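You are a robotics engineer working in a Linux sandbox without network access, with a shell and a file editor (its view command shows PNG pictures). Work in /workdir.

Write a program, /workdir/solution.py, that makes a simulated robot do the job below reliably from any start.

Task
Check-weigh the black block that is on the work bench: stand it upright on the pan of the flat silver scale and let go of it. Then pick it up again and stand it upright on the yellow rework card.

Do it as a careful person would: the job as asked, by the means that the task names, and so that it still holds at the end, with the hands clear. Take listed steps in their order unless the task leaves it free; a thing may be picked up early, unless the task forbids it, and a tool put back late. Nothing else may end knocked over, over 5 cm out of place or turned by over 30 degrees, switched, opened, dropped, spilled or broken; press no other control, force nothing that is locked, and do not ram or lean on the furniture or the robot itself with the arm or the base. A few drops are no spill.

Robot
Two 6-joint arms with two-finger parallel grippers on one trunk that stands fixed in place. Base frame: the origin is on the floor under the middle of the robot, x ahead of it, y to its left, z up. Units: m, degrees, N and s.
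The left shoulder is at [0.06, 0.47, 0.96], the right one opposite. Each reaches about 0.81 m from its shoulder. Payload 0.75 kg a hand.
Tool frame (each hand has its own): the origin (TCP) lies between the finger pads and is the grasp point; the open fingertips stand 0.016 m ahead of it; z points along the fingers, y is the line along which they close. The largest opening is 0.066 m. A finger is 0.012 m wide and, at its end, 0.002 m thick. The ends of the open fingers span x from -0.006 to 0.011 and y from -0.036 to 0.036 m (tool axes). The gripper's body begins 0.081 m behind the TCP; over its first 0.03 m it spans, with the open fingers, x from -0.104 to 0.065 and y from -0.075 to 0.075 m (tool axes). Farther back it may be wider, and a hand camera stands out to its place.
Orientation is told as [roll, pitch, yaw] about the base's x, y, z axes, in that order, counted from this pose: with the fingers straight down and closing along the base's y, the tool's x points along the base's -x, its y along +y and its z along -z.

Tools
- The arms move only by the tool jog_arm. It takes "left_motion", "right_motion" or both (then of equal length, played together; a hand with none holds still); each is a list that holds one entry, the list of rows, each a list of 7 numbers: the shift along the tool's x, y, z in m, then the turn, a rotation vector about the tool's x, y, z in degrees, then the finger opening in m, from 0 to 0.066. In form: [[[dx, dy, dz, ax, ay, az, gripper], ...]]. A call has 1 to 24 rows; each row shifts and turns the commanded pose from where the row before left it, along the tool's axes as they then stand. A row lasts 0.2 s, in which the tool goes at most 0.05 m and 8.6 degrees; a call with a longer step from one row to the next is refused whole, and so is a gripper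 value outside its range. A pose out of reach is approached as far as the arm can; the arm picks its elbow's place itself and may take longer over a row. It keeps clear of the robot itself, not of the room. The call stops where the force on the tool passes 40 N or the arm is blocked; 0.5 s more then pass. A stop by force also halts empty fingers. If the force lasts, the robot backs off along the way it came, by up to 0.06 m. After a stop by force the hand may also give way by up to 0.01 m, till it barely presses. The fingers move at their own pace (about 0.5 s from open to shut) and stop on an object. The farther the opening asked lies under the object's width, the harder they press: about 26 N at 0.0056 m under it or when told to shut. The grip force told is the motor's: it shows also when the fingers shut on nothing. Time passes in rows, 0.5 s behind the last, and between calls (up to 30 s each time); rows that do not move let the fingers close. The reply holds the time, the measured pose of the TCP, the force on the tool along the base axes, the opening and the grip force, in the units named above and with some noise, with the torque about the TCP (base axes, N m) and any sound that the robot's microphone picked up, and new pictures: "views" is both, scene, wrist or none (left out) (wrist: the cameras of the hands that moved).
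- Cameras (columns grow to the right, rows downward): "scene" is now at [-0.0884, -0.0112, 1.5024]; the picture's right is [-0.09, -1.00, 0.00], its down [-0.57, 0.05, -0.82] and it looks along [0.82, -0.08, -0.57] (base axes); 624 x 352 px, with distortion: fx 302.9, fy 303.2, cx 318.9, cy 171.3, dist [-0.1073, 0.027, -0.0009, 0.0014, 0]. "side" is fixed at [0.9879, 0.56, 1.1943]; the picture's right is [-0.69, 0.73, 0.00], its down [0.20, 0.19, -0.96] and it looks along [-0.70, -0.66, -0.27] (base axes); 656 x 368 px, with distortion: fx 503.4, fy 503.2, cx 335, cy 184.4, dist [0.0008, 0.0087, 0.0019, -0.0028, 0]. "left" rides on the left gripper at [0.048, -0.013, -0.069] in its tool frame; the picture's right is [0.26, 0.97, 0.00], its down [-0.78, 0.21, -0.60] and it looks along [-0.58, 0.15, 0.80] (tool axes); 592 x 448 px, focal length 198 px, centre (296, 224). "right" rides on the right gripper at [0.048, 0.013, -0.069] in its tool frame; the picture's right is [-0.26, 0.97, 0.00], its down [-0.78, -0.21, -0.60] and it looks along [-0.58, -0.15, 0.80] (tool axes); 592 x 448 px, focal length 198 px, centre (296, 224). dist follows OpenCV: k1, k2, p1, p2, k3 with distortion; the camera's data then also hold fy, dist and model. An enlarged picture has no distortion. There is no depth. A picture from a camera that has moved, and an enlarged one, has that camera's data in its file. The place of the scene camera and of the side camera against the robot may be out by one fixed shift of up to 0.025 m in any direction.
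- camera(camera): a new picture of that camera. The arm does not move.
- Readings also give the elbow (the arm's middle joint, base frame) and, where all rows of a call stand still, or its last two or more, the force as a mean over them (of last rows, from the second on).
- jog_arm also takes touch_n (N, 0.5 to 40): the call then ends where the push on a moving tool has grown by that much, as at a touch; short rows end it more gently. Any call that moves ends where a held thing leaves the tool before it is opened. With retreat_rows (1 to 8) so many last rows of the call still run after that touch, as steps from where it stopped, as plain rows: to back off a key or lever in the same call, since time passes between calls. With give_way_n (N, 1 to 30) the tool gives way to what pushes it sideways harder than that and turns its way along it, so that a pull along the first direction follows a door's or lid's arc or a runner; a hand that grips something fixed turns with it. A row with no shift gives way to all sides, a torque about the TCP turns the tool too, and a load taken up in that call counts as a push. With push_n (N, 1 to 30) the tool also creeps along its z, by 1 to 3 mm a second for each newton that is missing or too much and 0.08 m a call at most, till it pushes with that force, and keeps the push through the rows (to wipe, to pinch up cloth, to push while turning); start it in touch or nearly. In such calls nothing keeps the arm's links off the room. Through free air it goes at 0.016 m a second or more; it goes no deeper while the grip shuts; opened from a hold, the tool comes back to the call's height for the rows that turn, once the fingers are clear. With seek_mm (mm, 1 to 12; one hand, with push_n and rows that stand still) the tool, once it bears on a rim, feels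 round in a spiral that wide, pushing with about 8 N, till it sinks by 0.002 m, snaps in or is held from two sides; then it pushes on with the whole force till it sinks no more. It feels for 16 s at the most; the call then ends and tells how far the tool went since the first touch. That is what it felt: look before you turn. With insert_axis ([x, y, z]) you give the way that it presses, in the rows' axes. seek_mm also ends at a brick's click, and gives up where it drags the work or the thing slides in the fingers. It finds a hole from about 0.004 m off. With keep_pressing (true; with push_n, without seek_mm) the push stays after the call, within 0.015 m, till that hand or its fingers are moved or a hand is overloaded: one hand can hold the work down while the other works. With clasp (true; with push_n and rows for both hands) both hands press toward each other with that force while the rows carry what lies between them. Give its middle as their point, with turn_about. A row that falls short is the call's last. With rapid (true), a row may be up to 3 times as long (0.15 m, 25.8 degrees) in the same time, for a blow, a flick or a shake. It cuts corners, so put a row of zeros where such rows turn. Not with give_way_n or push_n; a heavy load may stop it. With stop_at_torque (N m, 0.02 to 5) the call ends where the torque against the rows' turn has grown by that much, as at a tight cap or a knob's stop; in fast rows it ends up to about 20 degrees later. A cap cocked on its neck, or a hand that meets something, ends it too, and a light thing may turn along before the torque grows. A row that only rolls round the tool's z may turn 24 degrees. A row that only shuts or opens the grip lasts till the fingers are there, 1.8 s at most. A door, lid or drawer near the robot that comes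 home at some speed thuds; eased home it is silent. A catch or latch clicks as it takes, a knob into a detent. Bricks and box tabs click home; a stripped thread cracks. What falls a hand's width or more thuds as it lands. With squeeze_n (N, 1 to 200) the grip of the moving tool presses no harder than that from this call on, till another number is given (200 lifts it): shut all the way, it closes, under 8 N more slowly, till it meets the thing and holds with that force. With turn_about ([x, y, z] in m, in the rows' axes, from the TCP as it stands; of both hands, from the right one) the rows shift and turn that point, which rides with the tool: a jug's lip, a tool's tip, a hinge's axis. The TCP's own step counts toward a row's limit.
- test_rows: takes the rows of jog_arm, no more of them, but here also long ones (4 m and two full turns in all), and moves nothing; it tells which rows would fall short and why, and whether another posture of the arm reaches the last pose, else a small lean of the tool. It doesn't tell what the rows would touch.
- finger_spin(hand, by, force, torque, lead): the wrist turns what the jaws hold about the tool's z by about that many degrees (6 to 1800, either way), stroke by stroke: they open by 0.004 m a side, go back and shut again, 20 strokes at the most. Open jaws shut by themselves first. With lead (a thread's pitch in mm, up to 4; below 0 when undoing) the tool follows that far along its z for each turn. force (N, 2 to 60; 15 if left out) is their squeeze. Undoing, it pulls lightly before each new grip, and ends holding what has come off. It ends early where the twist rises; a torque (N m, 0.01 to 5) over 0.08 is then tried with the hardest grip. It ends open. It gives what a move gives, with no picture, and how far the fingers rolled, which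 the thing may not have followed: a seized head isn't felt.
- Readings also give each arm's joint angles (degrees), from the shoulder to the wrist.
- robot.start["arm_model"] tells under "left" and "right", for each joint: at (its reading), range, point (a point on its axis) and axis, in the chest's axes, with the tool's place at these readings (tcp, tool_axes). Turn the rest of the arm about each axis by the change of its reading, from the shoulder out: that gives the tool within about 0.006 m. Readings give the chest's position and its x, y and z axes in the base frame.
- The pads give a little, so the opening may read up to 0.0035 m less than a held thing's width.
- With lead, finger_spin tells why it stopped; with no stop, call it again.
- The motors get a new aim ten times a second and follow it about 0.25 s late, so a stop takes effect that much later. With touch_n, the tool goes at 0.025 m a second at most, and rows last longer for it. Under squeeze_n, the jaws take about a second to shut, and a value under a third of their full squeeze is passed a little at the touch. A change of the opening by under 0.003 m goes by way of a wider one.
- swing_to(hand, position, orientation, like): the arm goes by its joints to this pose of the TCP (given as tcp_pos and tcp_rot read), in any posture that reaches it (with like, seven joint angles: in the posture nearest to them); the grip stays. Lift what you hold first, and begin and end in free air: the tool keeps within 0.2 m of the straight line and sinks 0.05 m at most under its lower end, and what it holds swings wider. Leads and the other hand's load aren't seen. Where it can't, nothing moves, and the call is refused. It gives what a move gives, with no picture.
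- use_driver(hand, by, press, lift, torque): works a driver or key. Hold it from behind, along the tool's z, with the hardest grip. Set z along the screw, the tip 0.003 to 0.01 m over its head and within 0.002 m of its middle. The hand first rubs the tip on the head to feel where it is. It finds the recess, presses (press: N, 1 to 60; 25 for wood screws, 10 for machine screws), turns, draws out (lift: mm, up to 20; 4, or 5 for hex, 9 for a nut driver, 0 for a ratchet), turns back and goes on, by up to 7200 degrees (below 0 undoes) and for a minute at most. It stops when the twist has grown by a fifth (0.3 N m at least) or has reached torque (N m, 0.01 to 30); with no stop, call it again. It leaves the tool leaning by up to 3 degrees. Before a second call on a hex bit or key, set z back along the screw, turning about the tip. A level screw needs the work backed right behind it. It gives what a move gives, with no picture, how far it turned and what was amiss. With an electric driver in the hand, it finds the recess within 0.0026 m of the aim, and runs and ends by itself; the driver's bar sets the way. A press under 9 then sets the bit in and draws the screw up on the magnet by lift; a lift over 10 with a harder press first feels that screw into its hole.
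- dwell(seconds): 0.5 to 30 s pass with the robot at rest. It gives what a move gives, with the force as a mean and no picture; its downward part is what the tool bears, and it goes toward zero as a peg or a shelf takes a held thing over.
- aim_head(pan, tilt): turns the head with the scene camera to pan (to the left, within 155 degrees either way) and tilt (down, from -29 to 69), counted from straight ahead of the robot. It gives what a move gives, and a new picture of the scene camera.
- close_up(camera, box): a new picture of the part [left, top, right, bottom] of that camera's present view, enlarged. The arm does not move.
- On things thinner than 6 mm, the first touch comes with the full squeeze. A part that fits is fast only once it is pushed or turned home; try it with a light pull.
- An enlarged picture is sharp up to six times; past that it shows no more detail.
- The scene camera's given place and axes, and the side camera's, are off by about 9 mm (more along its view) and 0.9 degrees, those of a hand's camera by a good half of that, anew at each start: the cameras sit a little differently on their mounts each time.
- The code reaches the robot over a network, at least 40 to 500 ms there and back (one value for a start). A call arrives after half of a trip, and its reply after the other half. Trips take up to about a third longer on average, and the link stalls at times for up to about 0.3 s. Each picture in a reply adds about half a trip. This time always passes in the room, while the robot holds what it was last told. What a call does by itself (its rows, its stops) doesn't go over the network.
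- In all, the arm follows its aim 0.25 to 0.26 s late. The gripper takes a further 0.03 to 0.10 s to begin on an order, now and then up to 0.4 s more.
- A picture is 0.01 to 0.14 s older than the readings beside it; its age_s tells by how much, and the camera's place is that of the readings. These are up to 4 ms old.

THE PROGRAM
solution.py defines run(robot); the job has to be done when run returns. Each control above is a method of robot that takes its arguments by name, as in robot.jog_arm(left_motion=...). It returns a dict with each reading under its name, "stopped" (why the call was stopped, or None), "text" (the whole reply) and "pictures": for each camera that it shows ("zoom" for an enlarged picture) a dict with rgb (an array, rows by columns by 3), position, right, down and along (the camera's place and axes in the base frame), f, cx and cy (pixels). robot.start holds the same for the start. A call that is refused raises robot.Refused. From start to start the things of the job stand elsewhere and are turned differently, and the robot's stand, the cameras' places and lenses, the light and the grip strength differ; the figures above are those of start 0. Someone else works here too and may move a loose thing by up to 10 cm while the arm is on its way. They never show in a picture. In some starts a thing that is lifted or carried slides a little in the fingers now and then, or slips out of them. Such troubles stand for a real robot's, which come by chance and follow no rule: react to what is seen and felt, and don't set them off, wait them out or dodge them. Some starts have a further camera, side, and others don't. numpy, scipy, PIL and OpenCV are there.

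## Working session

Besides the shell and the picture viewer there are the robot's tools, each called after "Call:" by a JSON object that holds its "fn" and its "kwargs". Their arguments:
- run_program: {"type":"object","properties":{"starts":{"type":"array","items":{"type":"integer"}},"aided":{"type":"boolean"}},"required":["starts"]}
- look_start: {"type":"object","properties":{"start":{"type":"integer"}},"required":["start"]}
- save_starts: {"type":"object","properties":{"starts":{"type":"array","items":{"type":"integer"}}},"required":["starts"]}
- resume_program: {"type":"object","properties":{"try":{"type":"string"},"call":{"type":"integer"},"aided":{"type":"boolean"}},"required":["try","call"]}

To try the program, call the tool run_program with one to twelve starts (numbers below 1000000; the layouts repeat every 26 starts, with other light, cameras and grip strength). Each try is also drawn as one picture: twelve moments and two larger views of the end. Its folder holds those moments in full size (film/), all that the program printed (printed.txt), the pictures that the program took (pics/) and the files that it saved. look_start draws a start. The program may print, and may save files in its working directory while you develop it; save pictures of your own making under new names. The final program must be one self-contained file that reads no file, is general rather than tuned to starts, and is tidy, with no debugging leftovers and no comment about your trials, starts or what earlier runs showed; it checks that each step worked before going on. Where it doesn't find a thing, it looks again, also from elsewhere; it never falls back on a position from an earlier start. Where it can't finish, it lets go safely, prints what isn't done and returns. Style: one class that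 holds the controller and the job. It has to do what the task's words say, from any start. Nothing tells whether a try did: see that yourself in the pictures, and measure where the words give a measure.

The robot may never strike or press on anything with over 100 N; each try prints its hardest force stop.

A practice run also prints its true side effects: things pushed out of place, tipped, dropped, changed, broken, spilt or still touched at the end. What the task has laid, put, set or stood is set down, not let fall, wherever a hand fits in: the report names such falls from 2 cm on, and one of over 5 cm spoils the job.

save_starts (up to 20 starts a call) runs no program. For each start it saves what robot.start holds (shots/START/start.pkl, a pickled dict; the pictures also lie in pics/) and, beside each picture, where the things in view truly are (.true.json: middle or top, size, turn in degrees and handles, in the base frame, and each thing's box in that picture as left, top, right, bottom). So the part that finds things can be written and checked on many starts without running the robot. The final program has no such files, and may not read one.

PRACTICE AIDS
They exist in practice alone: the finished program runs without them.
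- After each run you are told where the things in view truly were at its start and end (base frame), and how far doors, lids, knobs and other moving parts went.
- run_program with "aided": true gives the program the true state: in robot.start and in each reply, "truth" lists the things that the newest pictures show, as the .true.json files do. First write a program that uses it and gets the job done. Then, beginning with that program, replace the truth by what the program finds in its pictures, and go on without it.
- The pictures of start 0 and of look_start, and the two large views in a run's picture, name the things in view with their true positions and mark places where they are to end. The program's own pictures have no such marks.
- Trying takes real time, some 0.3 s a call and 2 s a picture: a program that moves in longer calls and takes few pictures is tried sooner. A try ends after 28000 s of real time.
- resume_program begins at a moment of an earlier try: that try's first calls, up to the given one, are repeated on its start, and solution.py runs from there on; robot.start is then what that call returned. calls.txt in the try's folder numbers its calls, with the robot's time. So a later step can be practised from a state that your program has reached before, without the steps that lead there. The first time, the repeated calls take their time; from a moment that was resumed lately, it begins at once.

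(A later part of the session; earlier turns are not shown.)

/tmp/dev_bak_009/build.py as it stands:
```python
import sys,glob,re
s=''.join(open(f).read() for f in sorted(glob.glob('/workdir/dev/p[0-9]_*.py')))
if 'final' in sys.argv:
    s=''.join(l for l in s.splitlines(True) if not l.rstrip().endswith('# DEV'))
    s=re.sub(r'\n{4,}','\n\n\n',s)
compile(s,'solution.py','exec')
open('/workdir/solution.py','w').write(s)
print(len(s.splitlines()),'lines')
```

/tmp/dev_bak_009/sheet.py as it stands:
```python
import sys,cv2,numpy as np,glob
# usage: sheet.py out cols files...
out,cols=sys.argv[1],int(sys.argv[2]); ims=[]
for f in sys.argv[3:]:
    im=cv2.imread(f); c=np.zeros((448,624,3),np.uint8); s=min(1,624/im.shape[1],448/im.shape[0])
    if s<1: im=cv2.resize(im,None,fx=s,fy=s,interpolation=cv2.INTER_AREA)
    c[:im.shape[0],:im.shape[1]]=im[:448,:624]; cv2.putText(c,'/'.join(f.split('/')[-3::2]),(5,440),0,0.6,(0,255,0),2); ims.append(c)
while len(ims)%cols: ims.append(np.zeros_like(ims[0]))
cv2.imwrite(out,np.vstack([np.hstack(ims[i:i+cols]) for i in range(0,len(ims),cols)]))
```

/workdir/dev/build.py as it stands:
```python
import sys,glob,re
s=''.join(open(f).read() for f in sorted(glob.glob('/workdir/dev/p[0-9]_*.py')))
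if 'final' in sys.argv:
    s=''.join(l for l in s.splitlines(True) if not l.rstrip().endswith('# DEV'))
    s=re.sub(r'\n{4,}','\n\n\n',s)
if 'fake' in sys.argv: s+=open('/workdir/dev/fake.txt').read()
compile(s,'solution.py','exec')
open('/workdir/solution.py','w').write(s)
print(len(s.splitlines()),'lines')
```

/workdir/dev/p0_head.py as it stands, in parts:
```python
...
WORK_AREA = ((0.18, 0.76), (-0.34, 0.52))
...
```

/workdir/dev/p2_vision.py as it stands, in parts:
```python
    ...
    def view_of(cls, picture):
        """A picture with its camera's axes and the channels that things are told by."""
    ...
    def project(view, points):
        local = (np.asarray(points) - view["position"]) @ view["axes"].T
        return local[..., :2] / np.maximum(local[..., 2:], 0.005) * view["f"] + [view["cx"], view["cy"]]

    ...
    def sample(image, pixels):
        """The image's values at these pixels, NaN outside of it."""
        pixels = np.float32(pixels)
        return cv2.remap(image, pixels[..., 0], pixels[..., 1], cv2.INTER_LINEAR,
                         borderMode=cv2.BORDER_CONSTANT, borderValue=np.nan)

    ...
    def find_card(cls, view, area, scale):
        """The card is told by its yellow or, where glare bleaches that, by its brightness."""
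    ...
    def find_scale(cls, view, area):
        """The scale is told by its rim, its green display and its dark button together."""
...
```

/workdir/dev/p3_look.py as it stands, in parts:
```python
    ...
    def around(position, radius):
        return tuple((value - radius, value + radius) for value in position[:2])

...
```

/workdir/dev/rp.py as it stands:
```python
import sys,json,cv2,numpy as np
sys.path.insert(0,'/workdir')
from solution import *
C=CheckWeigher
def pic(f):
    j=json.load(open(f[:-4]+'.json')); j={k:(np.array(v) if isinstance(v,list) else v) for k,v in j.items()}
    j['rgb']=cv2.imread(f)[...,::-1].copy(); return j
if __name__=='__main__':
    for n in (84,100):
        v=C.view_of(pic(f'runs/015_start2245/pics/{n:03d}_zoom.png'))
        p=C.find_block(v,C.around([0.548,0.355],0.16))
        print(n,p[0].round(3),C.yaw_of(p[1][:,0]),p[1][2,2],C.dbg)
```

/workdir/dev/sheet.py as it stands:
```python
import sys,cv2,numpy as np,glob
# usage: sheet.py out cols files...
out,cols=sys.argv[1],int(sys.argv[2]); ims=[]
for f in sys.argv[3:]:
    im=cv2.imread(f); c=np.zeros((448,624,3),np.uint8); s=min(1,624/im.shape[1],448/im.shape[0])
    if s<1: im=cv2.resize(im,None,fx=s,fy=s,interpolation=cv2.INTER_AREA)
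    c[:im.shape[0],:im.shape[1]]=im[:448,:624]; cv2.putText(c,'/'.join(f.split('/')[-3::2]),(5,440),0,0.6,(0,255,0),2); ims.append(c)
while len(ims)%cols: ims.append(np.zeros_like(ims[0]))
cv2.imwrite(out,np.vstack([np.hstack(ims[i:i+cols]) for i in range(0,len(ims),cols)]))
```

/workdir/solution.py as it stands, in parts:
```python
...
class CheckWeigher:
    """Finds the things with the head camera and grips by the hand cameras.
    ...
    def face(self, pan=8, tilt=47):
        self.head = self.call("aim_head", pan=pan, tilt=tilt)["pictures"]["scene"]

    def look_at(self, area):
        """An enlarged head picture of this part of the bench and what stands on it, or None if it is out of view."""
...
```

View /workdir/dev/s1.png

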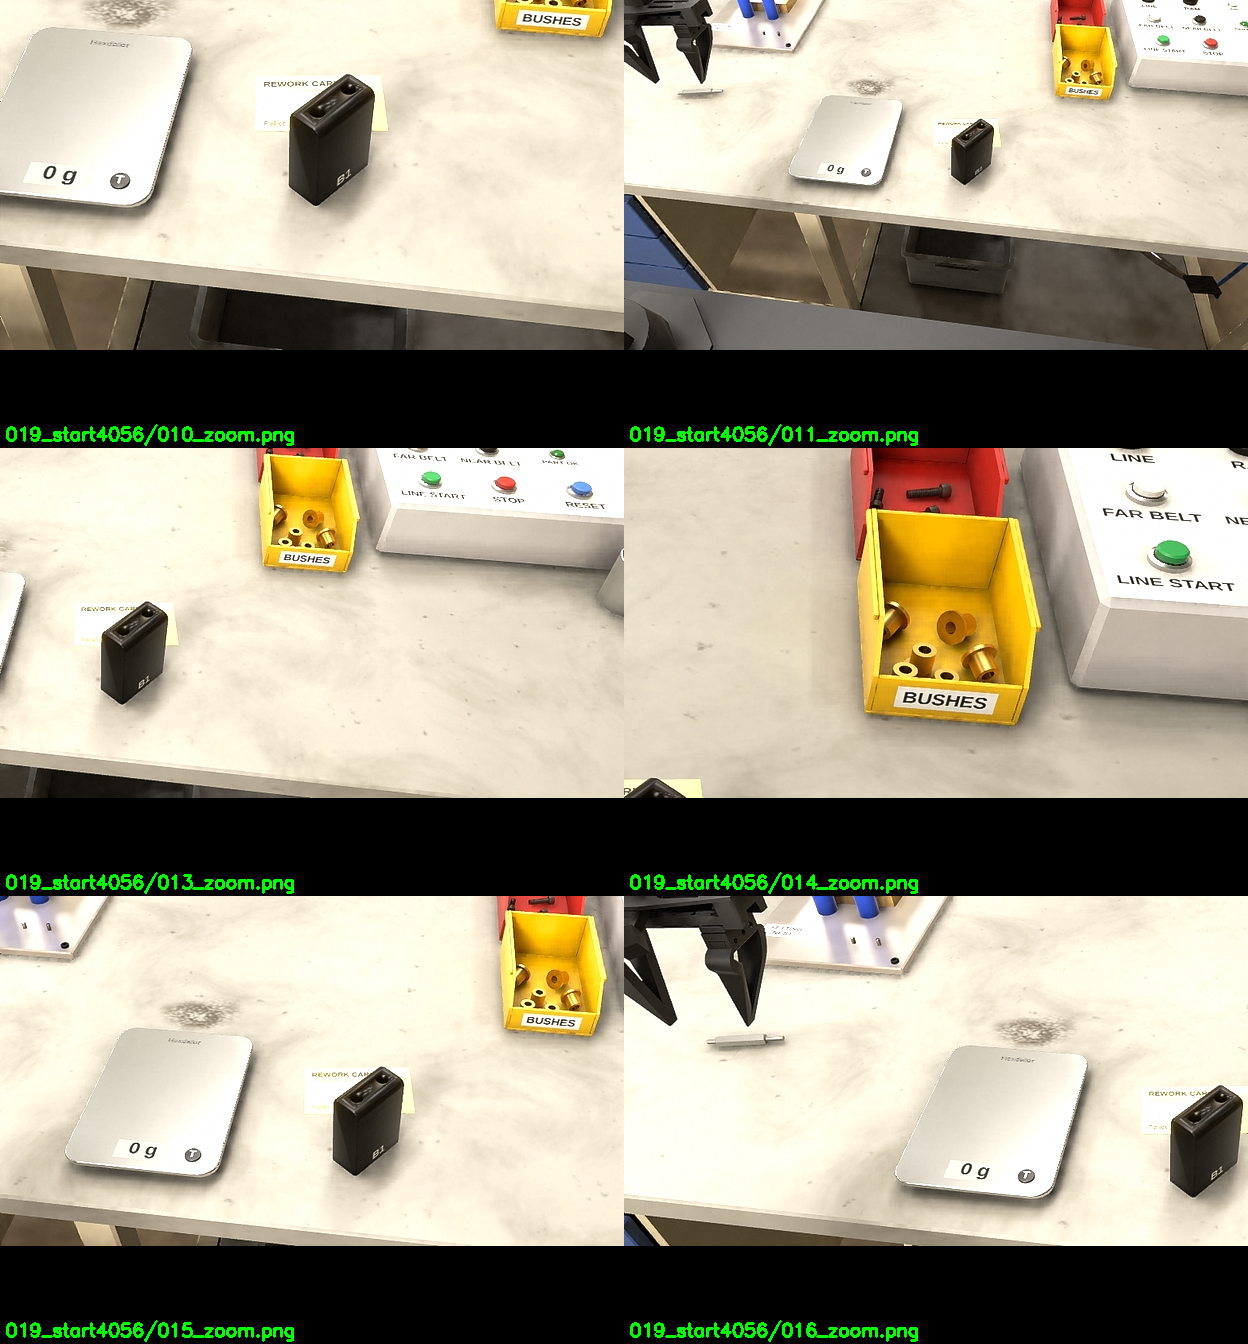

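```bash
cd /workdir && cat > dev/rp3.py <<'EOF'
import sys,glob,numpy as np
sys.path.insert(0,'/workdir'); sys.path.insert(0,'/workdir/dev')
from rp import *
P='runs/019_start4056/pics/'
sc=C.find_scale(C.view_of(pic(P+'008_zoom.png')),C.around([.49,.28],.16)); print('scale',sc[0])
ims=[]
for f in sorted(glob.glob(P+'*zoom.png')):
    v=C.view_of(pic(f)); px=C.project(v,np.array([.542,.061,.85]))
    if not (20<px[0]<600 and 20<px[1]<330): continue
    out=[]
    for area in (C.around([.542,.061],.16),WORK_AREA):
        p=C.find_card(v,area,sc); out.append((None if p is None else p[0][:2].round(3).tolist(),np.round(C.dbg,3).tolist()))
    g=v['rgb'].reshape(-1,3)
    print(f[-12:],round(v['f']),'pale %.0f mean %.0f p99 %.0f'%(v['pale'],g.mean(),np.percentile(g.mean(1),99)),out)
    if f[-12:-9] in('010','015','024','034'):
        ims.append(np.hstack([v['rgb'][...,::-1],cv2.cvtColor(np.uint8(np.clip(v['yellow']*800,0,255)),cv2.COLOR_GRAY2BGR)]))
cv2.imwrite('dev/s1.png',np.vstack(ims))
im=cv2.imread(P+'010_zoom.png')[...,::-1]
for p in ((110,270),(110,380),(110,240),(60,320),(110,400),(145,270)): print(p,im[p[0]-2:p[0]+3,p[1]-2:p[1]+3].mean((0,1)).round())
im=cv2.imread(P+'015_zoom.png')[...,::-1]
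for p in ((195,320),(205,408),(195,290),(160,350),(200,430)): print(p,im[p[0]-2:p[0]+3,p[1]-2:p[1]+3].mean((0,1)).round())
EOF
python3 dev/rp3.py
```

```text
scale [0.45614938 0.26774514 0.868     ]
007_zoom.png 453 pale 247 mean 167 p99 255 [(None, [0.039, 0.133, -0.0]), (None, [0.058, 0.0, 0.0])]
008_zoom.png 963 pale 239 mean 199 p99 254 [([0.505, 0.056], [0.039, 1.0, 0.0]), (None, [0.039, 0.133, 0.0])]
009_zoom.png 453 pale 247 mean 167 p99 255 [(None, [0.039, 0.032, 0.003]), (None, [0.057, 0.0, 0.0])]
010_zoom.png 900 pale 250 mean 193 p99 255 [(None, [0.039, 0.0, -0.0]), (None, [0.063, 0.0, 0.0])]
011_zoom.png 453 pale 247 mean 167 p99 255 [(None, [0.039, 0.133, 0.0]), (None, [0.058, 0.0, 0.0])]
013_zoom.png 704 pale 251 mean 211 p99 255 [(None, [0.038, 0.017, -0.001]), ([0.735, -0.151], [0.067, 0.649, -0.0])]
015_zoom.png 746 pale 253 mean 215 p99 255 [(None, [0.037, 0.0, -0.001]), ([0.736, -0.152], [0.066, 0.641, 0.001])]
016_zoom.png 766 pale 254 mean 212 p99 255 [(None, [0.041, 0.04, 0.001]), (None, [0.033, 0.0, 0.0])]
017_zoom.png 572 pale 232 mean 152 p99 254 [(None, [0.054, 0.297, 0.003]), ([0.711, -0.174], [0.032, 0.867, 0.005])]
018_zoom.png 601 pale 242 mean 155 p99 254 [(None, [0.043, 0.019, 0.001]), (None, [0.062, 0.0, 0.0])]
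019_zoom.png 615 pale 251 mean 159 p99 255 [(None, [0.036, 0.019, -0.001]), (None, [0.064, 0.0, 0.0])]
022_zoom.png 353 pale 242 mean 157 p99 255 [(None, [0.042, 0.16, -0.001]), (None, [0.054, 0.0, 0.0])]
023_zoom.png 503 pale 249 mean 188 p99 255 [(None, [0.038, 0.022, -0.0]), (None, [0.037, 0.391, -0.002])]
024_zoom.png 591 pale 252 mean 194 p99 255 [(None, [0.036, 0.02, 0.002]), (None, [0.062, 0.0, 0.0])]
025_zoom.png 688 pale 254 mean 206 p99 255 [(None, [0.035, 0.111, -0.001]), (None, [0.07, 0.0, 0.0])]
026_zoom.png 448 pale 231 mean 156 p99 255 [(None, [0.056, 0.212, -0.001]), (None, [0.06, 0.0, 0.0])]
027_zoom.png 475 pale 240 mean 151 p99 255 [(None, [0.046, 0.077, 0.002]), (None, [0.058, 0.0, 0.0])]
028_zoom.png 559 pale 250 mean 155 p99 255 [(None, [0.035, 0.02, 0.001]), (None, [0.062, 0.0, 0.0])]
031_zoom.png 424 pale 246 mean 167 p99 255 [(None, [0.041, 0.241, 0.0]), ([0.734, -0.144], [0.065, 0.65, -0.002])]
033_zoom.png 735 pale 250 mean 206 p99 255 [(None, [0.04, 0.0, -0.001]), ([0.745, -0.146], [0.063, 0.667, 0.003])]
035_zoom.png 685 pale 253 mean 213 p99 255 [(None, [0.038, 0.0, -0.0]), (None, [0.065, 0.595, -0.001])]
036_zoom.png 641 pale 254 mean 209 p99 255 [(None, [0.046, 0.0, 0.0]), (None, [0.045, 0.0, 0.0])]
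037_zoom.png 593 pale 233 mean 147 p99 250 [(None, [0.051, 0.233, -0.001]), (None, [0.048, 0.25, -0.004])]
038_zoom.png 957 pale 253 mean 220 p99 255 [(None, [0.037, 0.043, 0.001]), ([0.734, -0.146], [0.06, 0.759, 0.0])]
040_zoom.png 553 pale 242 mean 157 p99 253 [(None, [0.045, 0.043, 0.001]), (None, [0.062, 0.0, 0.0])]
041_zoom.png 515 pale 250 mean 160 p99 254 [(None, [0.038, 0.0, 0.001]), (None, [0.06, 0.0, 0.0])]
(110, 270) [255. 255. 255.]
(110, 380) [255. 255. 211.]
(110, 240) [254. 247. 224.]
(60, 320) [255. 254. 232.]
(110, 400) [221. 209. 186.]
(145, 270) [254. 245. 222.]
(195, 320) [255. 255. 255.]
(205, 408) [255. 255. 211.]
(195, 290) [255. 249. 227.]
(160, 350) [255. 255. 233.]
(200, 430) [229. 217. 194.]
```

View /workdir/dev/s1.png

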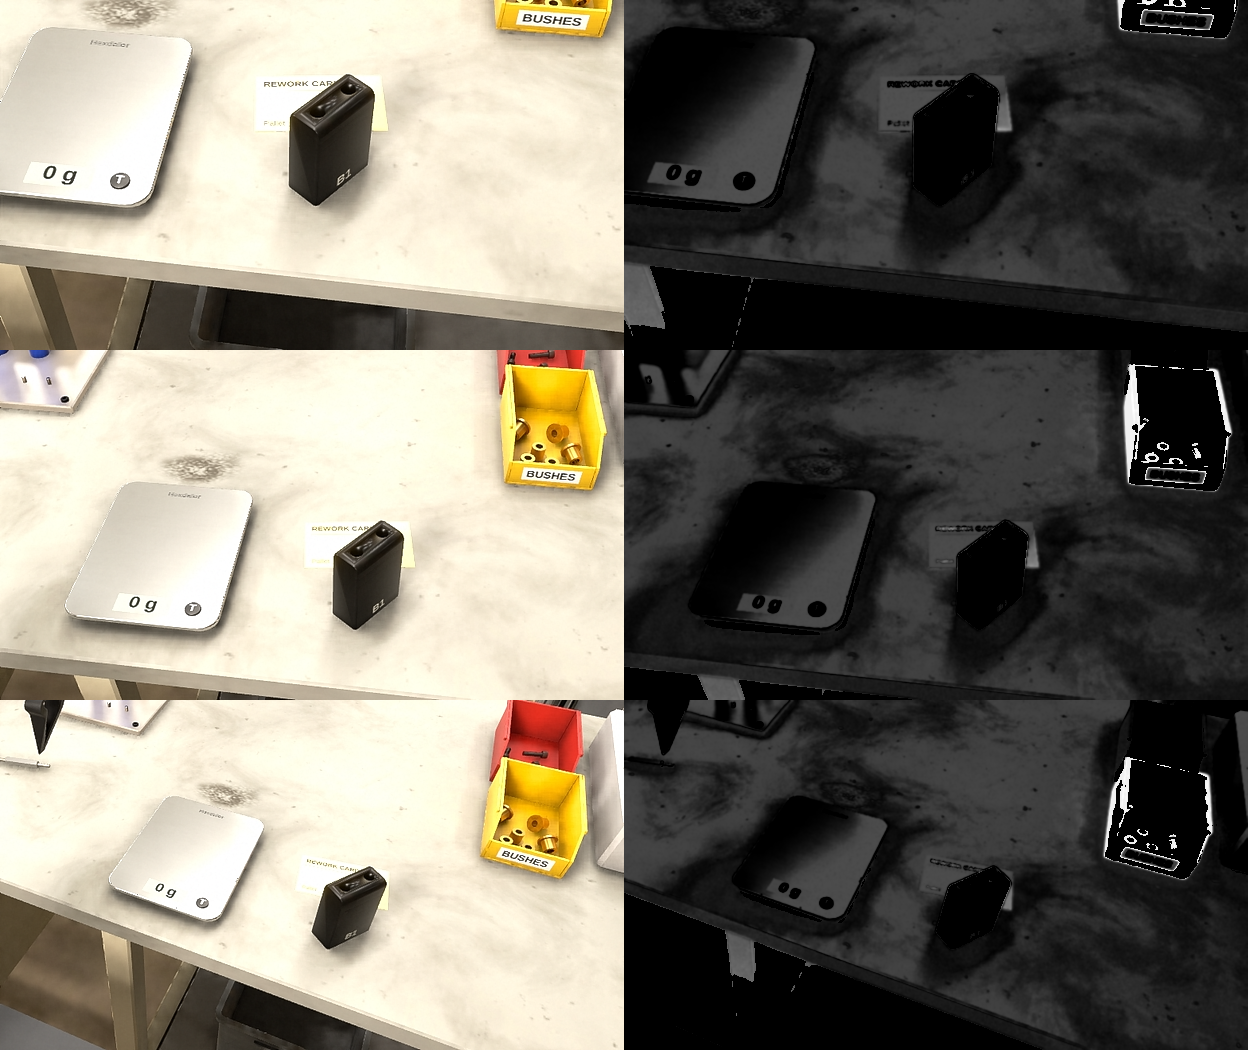

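```bash
cd /workdir && cat > dev/rp4.py <<'EOF'
import sys,glob,numpy as np
sys.path.insert(0,'/workdir'); sys.path.insert(0,'/workdir/dev')
from rp import *
np.set_printoptions(suppress=True,linewidth=200)
P=sys.argv[1]+'/pics/'
pts=np.array([[.58,-.07,.85],[.62,-.03,.85],[.45,-.1,.85],[.62,.15,.85],[.42,.15,.85]])
for f in sorted(glob.glob(P+'*zoom.png')+glob.glob(P+'*scene.png'))[:45]:
    p=pic(f); v=C.view_of(p); px=C.project(v,pts)
    b=cv2.GaussianBlur(np.float32(p['rgb'][...,2]),(0,0),v['f']/150)
    print(f[-13:],round(v['f']),'tilt %.0f'%np.degrees(np.arcsin(-v['along'][2])),'mean %.0f med %.0f'%(p['rgb'].mean(),np.median(p['rgb'])),C.sample(b,px[None])[0].round())
EOF
python3 dev/rp4.py runs/019_start4056; python3 dev/sheet.py dev/s1.png 2 runs/019_start4056/pics/{000_scene,006_scene,000_side,000_left,008_zoom,017_zoom}.png
```

```text
000_scene.png 289 tilt 50 mean 131 med 109 [ 58. 134. 226. 225. 238.]
006_scene.png 289 tilt 47 mean 152 med 140 [222. 235. 224. 236. 237.]
/007_zoom.png 453 tilt 47 mean 167 med 203 [216. 229. 218. 228. 235.]
/008_zoom.png 963 tilt 47 mean 199 med 217 [ nan  nan  nan 212. 219.]
/009_zoom.png 453 tilt 47 mean 167 med 203 [217. 229. 217. 228. 235.]
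/010_zoom.png 900 tilt 47 mean 193 med 224 [217. 228. 217. 229. 236.]
/011_zoom.png 453 tilt 47 mean 167 med 203 [216. 229. 218. 228. 235.]
/013_zoom.png 704 tilt 47 mean 211 med 228 [217. 228. 218. 229. 236.]
/014_zoom.png 1286 tilt 47 mean 180 med 195 [181. 192.  nan  nan  nan]
/015_zoom.png 746 tilt 47 mean 215 med 233 [217. 228. 218. 229. 236.]
/016_zoom.png 766 tilt 47 mean 212 med 238 [ nan  nan  nan 229. 235.]
/017_zoom.png 572 tilt 47 mean 152 med 154 [217. 229. 217.  nan 235.]
/018_zoom.png 601 tilt 47 mean 155 med 160 [217. 228. 217. 228. 235.]
/019_zoom.png 615 tilt 47 mean 159 med 162 [ nan  nan  nan 229. 235.]
021_scene.png 289 tilt 47 mean 149 med 133 [218. 232. 220. 232. 231.]
/022_zoom.png 353 tilt 47 mean 157 med 147 [215. 228. 213. 228. 232.]
/023_zoom.png 503 tilt 47 mean 188 med 219 [215. 228. 214. 228. 233.]
/024_zoom.png 591 tilt 47 mean 194 med 228 [215. 228. 214. 228. 233.]
/025_zoom.png 688 tilt 47 mean 206 med 237 [ nan 228.  nan 229. 233.]
/026_zoom.png 448 tilt 47 mean 156 med 154 [215. 229. 214.  nan 232.]
/027_zoom.png 475 tilt 47 mean 151 med 123 [214. 228. 214. 228. 233.]
/028_zoom.png 559 tilt 47 mean 155 med 140 [ nan 229.  nan 228. 233.]
029_scene.png 289 tilt 47 mean 151 med 138 [221. 235. 222. 234. 238.]
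030_scene.png 289 tilt 47 mean 143 med 122 [225. 235. 228. 237. 237.]
/031_zoom.png 424 tilt 47 mean 167 med 201 [219. 228. 220. 228. 236.]
/032_zoom.png 1362 tilt 47 mean 199 med 219 [205. 215.  nan  nan  nan]
/033_zoom.png 735 tilt 47 mean 206 med 226 [218. 228. 220. 229. 237.]
/034_zoom.png 1360 tilt 47 mean 194 med 213 [198. 209.  nan  nan  nan]
/035_zoom.png 685 tilt 47 mean 213 med 232 [218. 227. 220. 229. 237.]
/036_zoom.png 641 tilt 47 mean 209 med 235 [ nan  nan  nan 229. 237.]
/037_zoom.png 593 tilt 47 mean 147 med 143 [218. 228. 221. 229. 237.]
/038_zoom.png 957 tilt 47 mean 220 med 235 [217. 227. 220. 229. 237.]
/040_zoom.png 553 tilt 47 mean 157 med 175 [217. 227. 220. 229. 237.]
/041_zoom.png 515 tilt 47 mean 160 med 163 [218.  nan  nan 229. 237.]
042_scene.png 289 tilt 47 mean 152 med 140 [223. 235. 224. 236. 237.]
```

View /workdir/dev/s1.png

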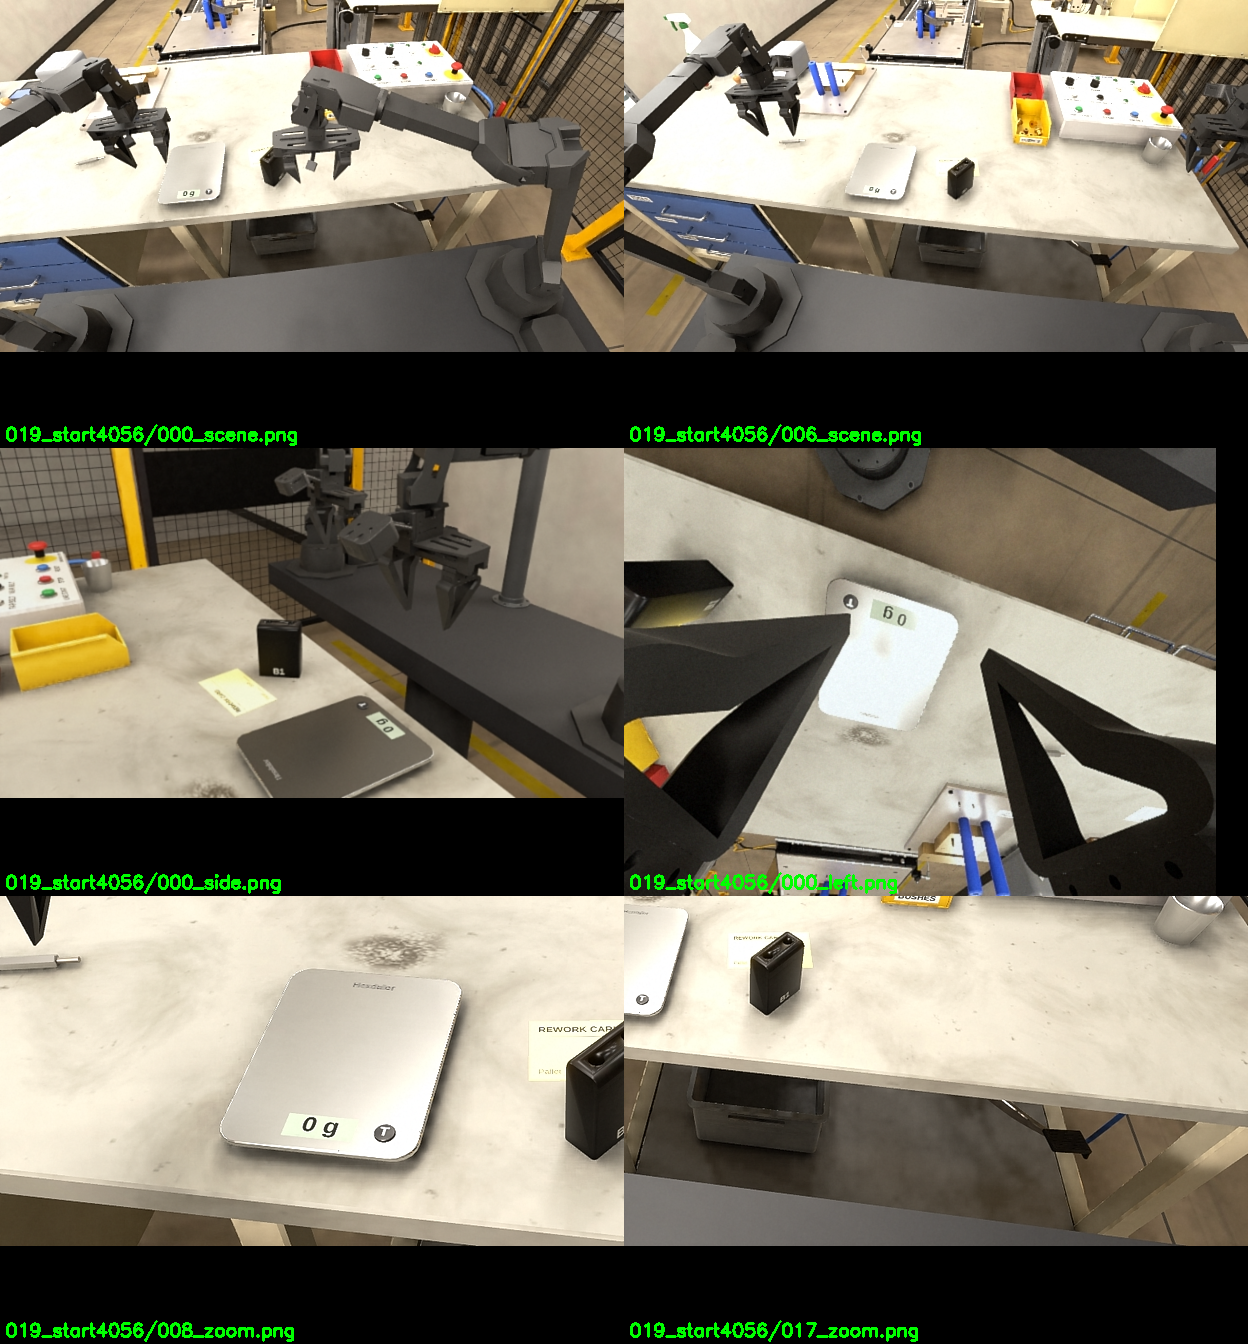

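```bash
cd /workdir && python3 dev/build.py && cat >> solution.py <<'EOF'


def run(robot):
    c = CheckWeigher.__new__(CheckWeigher)
    c.robot, c.readings = robot, {"time": 0}
    c.aims = {}
    pts = np.array([[.47, .13, .85], [.56, .0, .85], [.51, .09, .85]])
    for tilt in (47, 30, 60):
        c.face(8, tilt)
        for centre, r in (((.51, .055), .16), ((.51, .055), .13), ((.51, .055), .1), ((.51, .055), .08), ((.51, .055), .06), ((.56, .1), .1), ((.58, .055), .16)):
            v = c.look_at(c.around(centre, r))
            b = cv2.GaussianBlur(np.float32(v["rgb"][..., 2]), (0, 0), v["f"] / 300)
            g = v["rgb"].mean(axis=2)
            print(tilt, centre, r, round(v["f"]), "mean %.0f" % g.mean(), np.percentile(g, [50, 75, 90, 95, 99]).round(), c.sample(b, c.project(v, pts)[None])[0].round())
EOF
```

```text
1006 lines
```

Call:
{"fn": "resume_program", "kwargs": {"try": "019_start4056", "call": 5}}

```text
start 4056: the program ran to its end; ended at 25 s after 24 calls; force stops 0; side effects: none; picture: runs/020_start4056/film.png
truly, at the start (base frame, m): black block middle [0.452, 0.044, 0.898], turned 142.0 degrees; parts scale pan top [0.509, 0.28, 0.868], turned -90.0 degrees; rework card middle [0.542, 0.061, 0.85], turned -82.0 degrees; parts scale tare button middle [0.405, 0.225, 0.869], slid to -0.0 (shut 0.0, open 0.002); parts scale middle [0.491, 0.28, 0.859], turned -90.0 degrees; plug gauge middle [0.587, 0.635, 0.856], turned -78.0 degrees
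truly, at the end (base frame, m): black block middle [0.452, 0.044, 0.898], turned 142.0 degrees; parts scale pan top [0.509, 0.28, 0.868], turned -90.0 degrees; rework card middle [0.542, 0.061, 0.85], turned -82.0 degrees; parts scale middle [0.491, 0.28, 0.859], turned -90.0 degrees; parts scale tare button middle [0.405, 0.225, 0.869], slid to -0.0 (shut 0.0, open 0.002); plug gauge middle [0.587, 0.635, 0.856], turned -78.0 degrees; oil cup middle [0.66, -0.57, 0.885], turned -90.0 degrees; stop button middle [0.775, -0.42, 0.943], slid to -0.0 (shut 0.0, open 0.004)
truly, parts that move: parts scale tare button slides from 0 (shut) to 2 (open) mm: -0 at the start, -0 to -0 on the way, -0 at the end; stop button slides from 0 (shut) to 4 (open) mm: -0 at the start, -0 to -0 on the way, -0 at the end; reset button slides from 0 (shut) to 4 (open) mm: -0 at the start, -0 to -0 on the way, -0 at the end
47 (0.51, 0.055) 0.16 1033 mean 190 [204. 214. 221. 230. 251.] [187. 188. 209.]
47 (0.51, 0.055) 0.13 1240 mean 189 [205. 215. 223. 238. 252.] [187. 188. 208.]
47 (0.51, 0.055) 0.1 1549 mean 187 [206. 216. 222. 238. 251.] [187. 187. 209.]
47 (0.51, 0.055) 0.08 1868 mean 184 [207. 215. 221. 238. 240.] [187. 187. 209.]
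47 (0.51, 0.055) 0.06 2291 mean 184 [208. 216. 224. 239. 240.] [187. 187. 208.]
47 (0.56, 0.1) 0.1 1676 mean 195 [211. 218. 224. 238. 241.] [187. 187. 208.]
47 (0.58, 0.055) 0.16 1126 mean 191 [206. 216. 222. 230. 247.] [187. 187. 208.]
30 (0.51, 0.055) 0.16 909 mean 192 [205. 214. 222. 239. 255.] [191. 190. 208.]
30 (0.51, 0.055) 0.13 1112 mean 191 [206. 216. 229. 243. 255.] [191. 190. 207.]
30 (0.51, 0.055) 0.1 1390 mean 190 [208. 217. 235. 242. 255.] [191. 190. 206.]
30 (0.51, 0.055) 0.08 1679 mean 189 [209. 217. 234. 240. 253.] [191. 190. 207.]
30 (0.51, 0.055) 0.06 2124 mean 188 [210. 217. 236. 240. 241.] [191. 190. 206.]
30 (0.56, 0.1) 0.1 1536 mean 200 [213. 219. 232. 240. 251.] [191. 191. 206.]
30 (0.58, 0.055) 0.16 1039 mean 193 [208. 217. 224. 240. 254.] [191. 190. 208.]
60 (0.51, 0.055) 0.16 965 mean 189 [204. 213. 221. 225. 241.] [187. 187. 209.]
60 (0.51, 0.055) 0.13 1163 mean 187 [205. 214. 221. 227. 242.] [187. 187. 210.]
60 (0.51, 0.055) 0.1 1457 mean 186 [206. 215. 221. 233. 241.] [187. 187. 210.]
60 (0.51, 0.055) 0.08 1716 mean 183 [207. 215. 220. 232. 240.] [187. 187. 210.]
60 (0.51, 0.055) 0.06 2128 mean 181 [208. 216. 221. 239. 240.] [187. 187. 210.]
60 (0.56, 0.1) 0.1 1538 mean 194 [210. 217. 222. 227. 240.] [187. 187. 210.]
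60 (0.58, 0.055) 0.16 1036 mean 190 [206. 216. 221. 225. 240.] [187. 187. 210.]
```

```bash
cd /workdir && python3 dev/build.py final && cmp solution.py dev/final_v2.py && echo same; wc -l dev/p*.py; ls runs | tail -40
```

```text
971 lines
same
   72 dev/p0_head.py
   39 dev/p1_geom.py
  273 dev/p2_vision.py
  214 dev/p3_look.py
  110 dev/p4_move.py
  107 dev/p5_plan.py
  173 dev/p6_job.py
   10 dev/p7_dev.py
    8 dev/p8_run.py
   17 dev/pan_sheet.py
 1023 total
015_start2110
015_start2137
015_start2164
015_start2191
015_start2218
015_start2245
015_start2272
015_start2299
016_start2029
016_start2245
017_start3002
017_start3029
017_start3056
017_start3083
017_start3110
017_start3137
017_start3164
017_start3191
017_start3218
017_start3245
017_start3272
017_start3299
018_start2029
018_start2137
018_start2299
018_start304
018_start5
019_start4002
019_start4029
019_start4056
019_start4083
019_start4110
019_start4137
019_start4164
019_start4191
019_start4218
019_start4245
019_start4272
019_start4299
020_start4056
```

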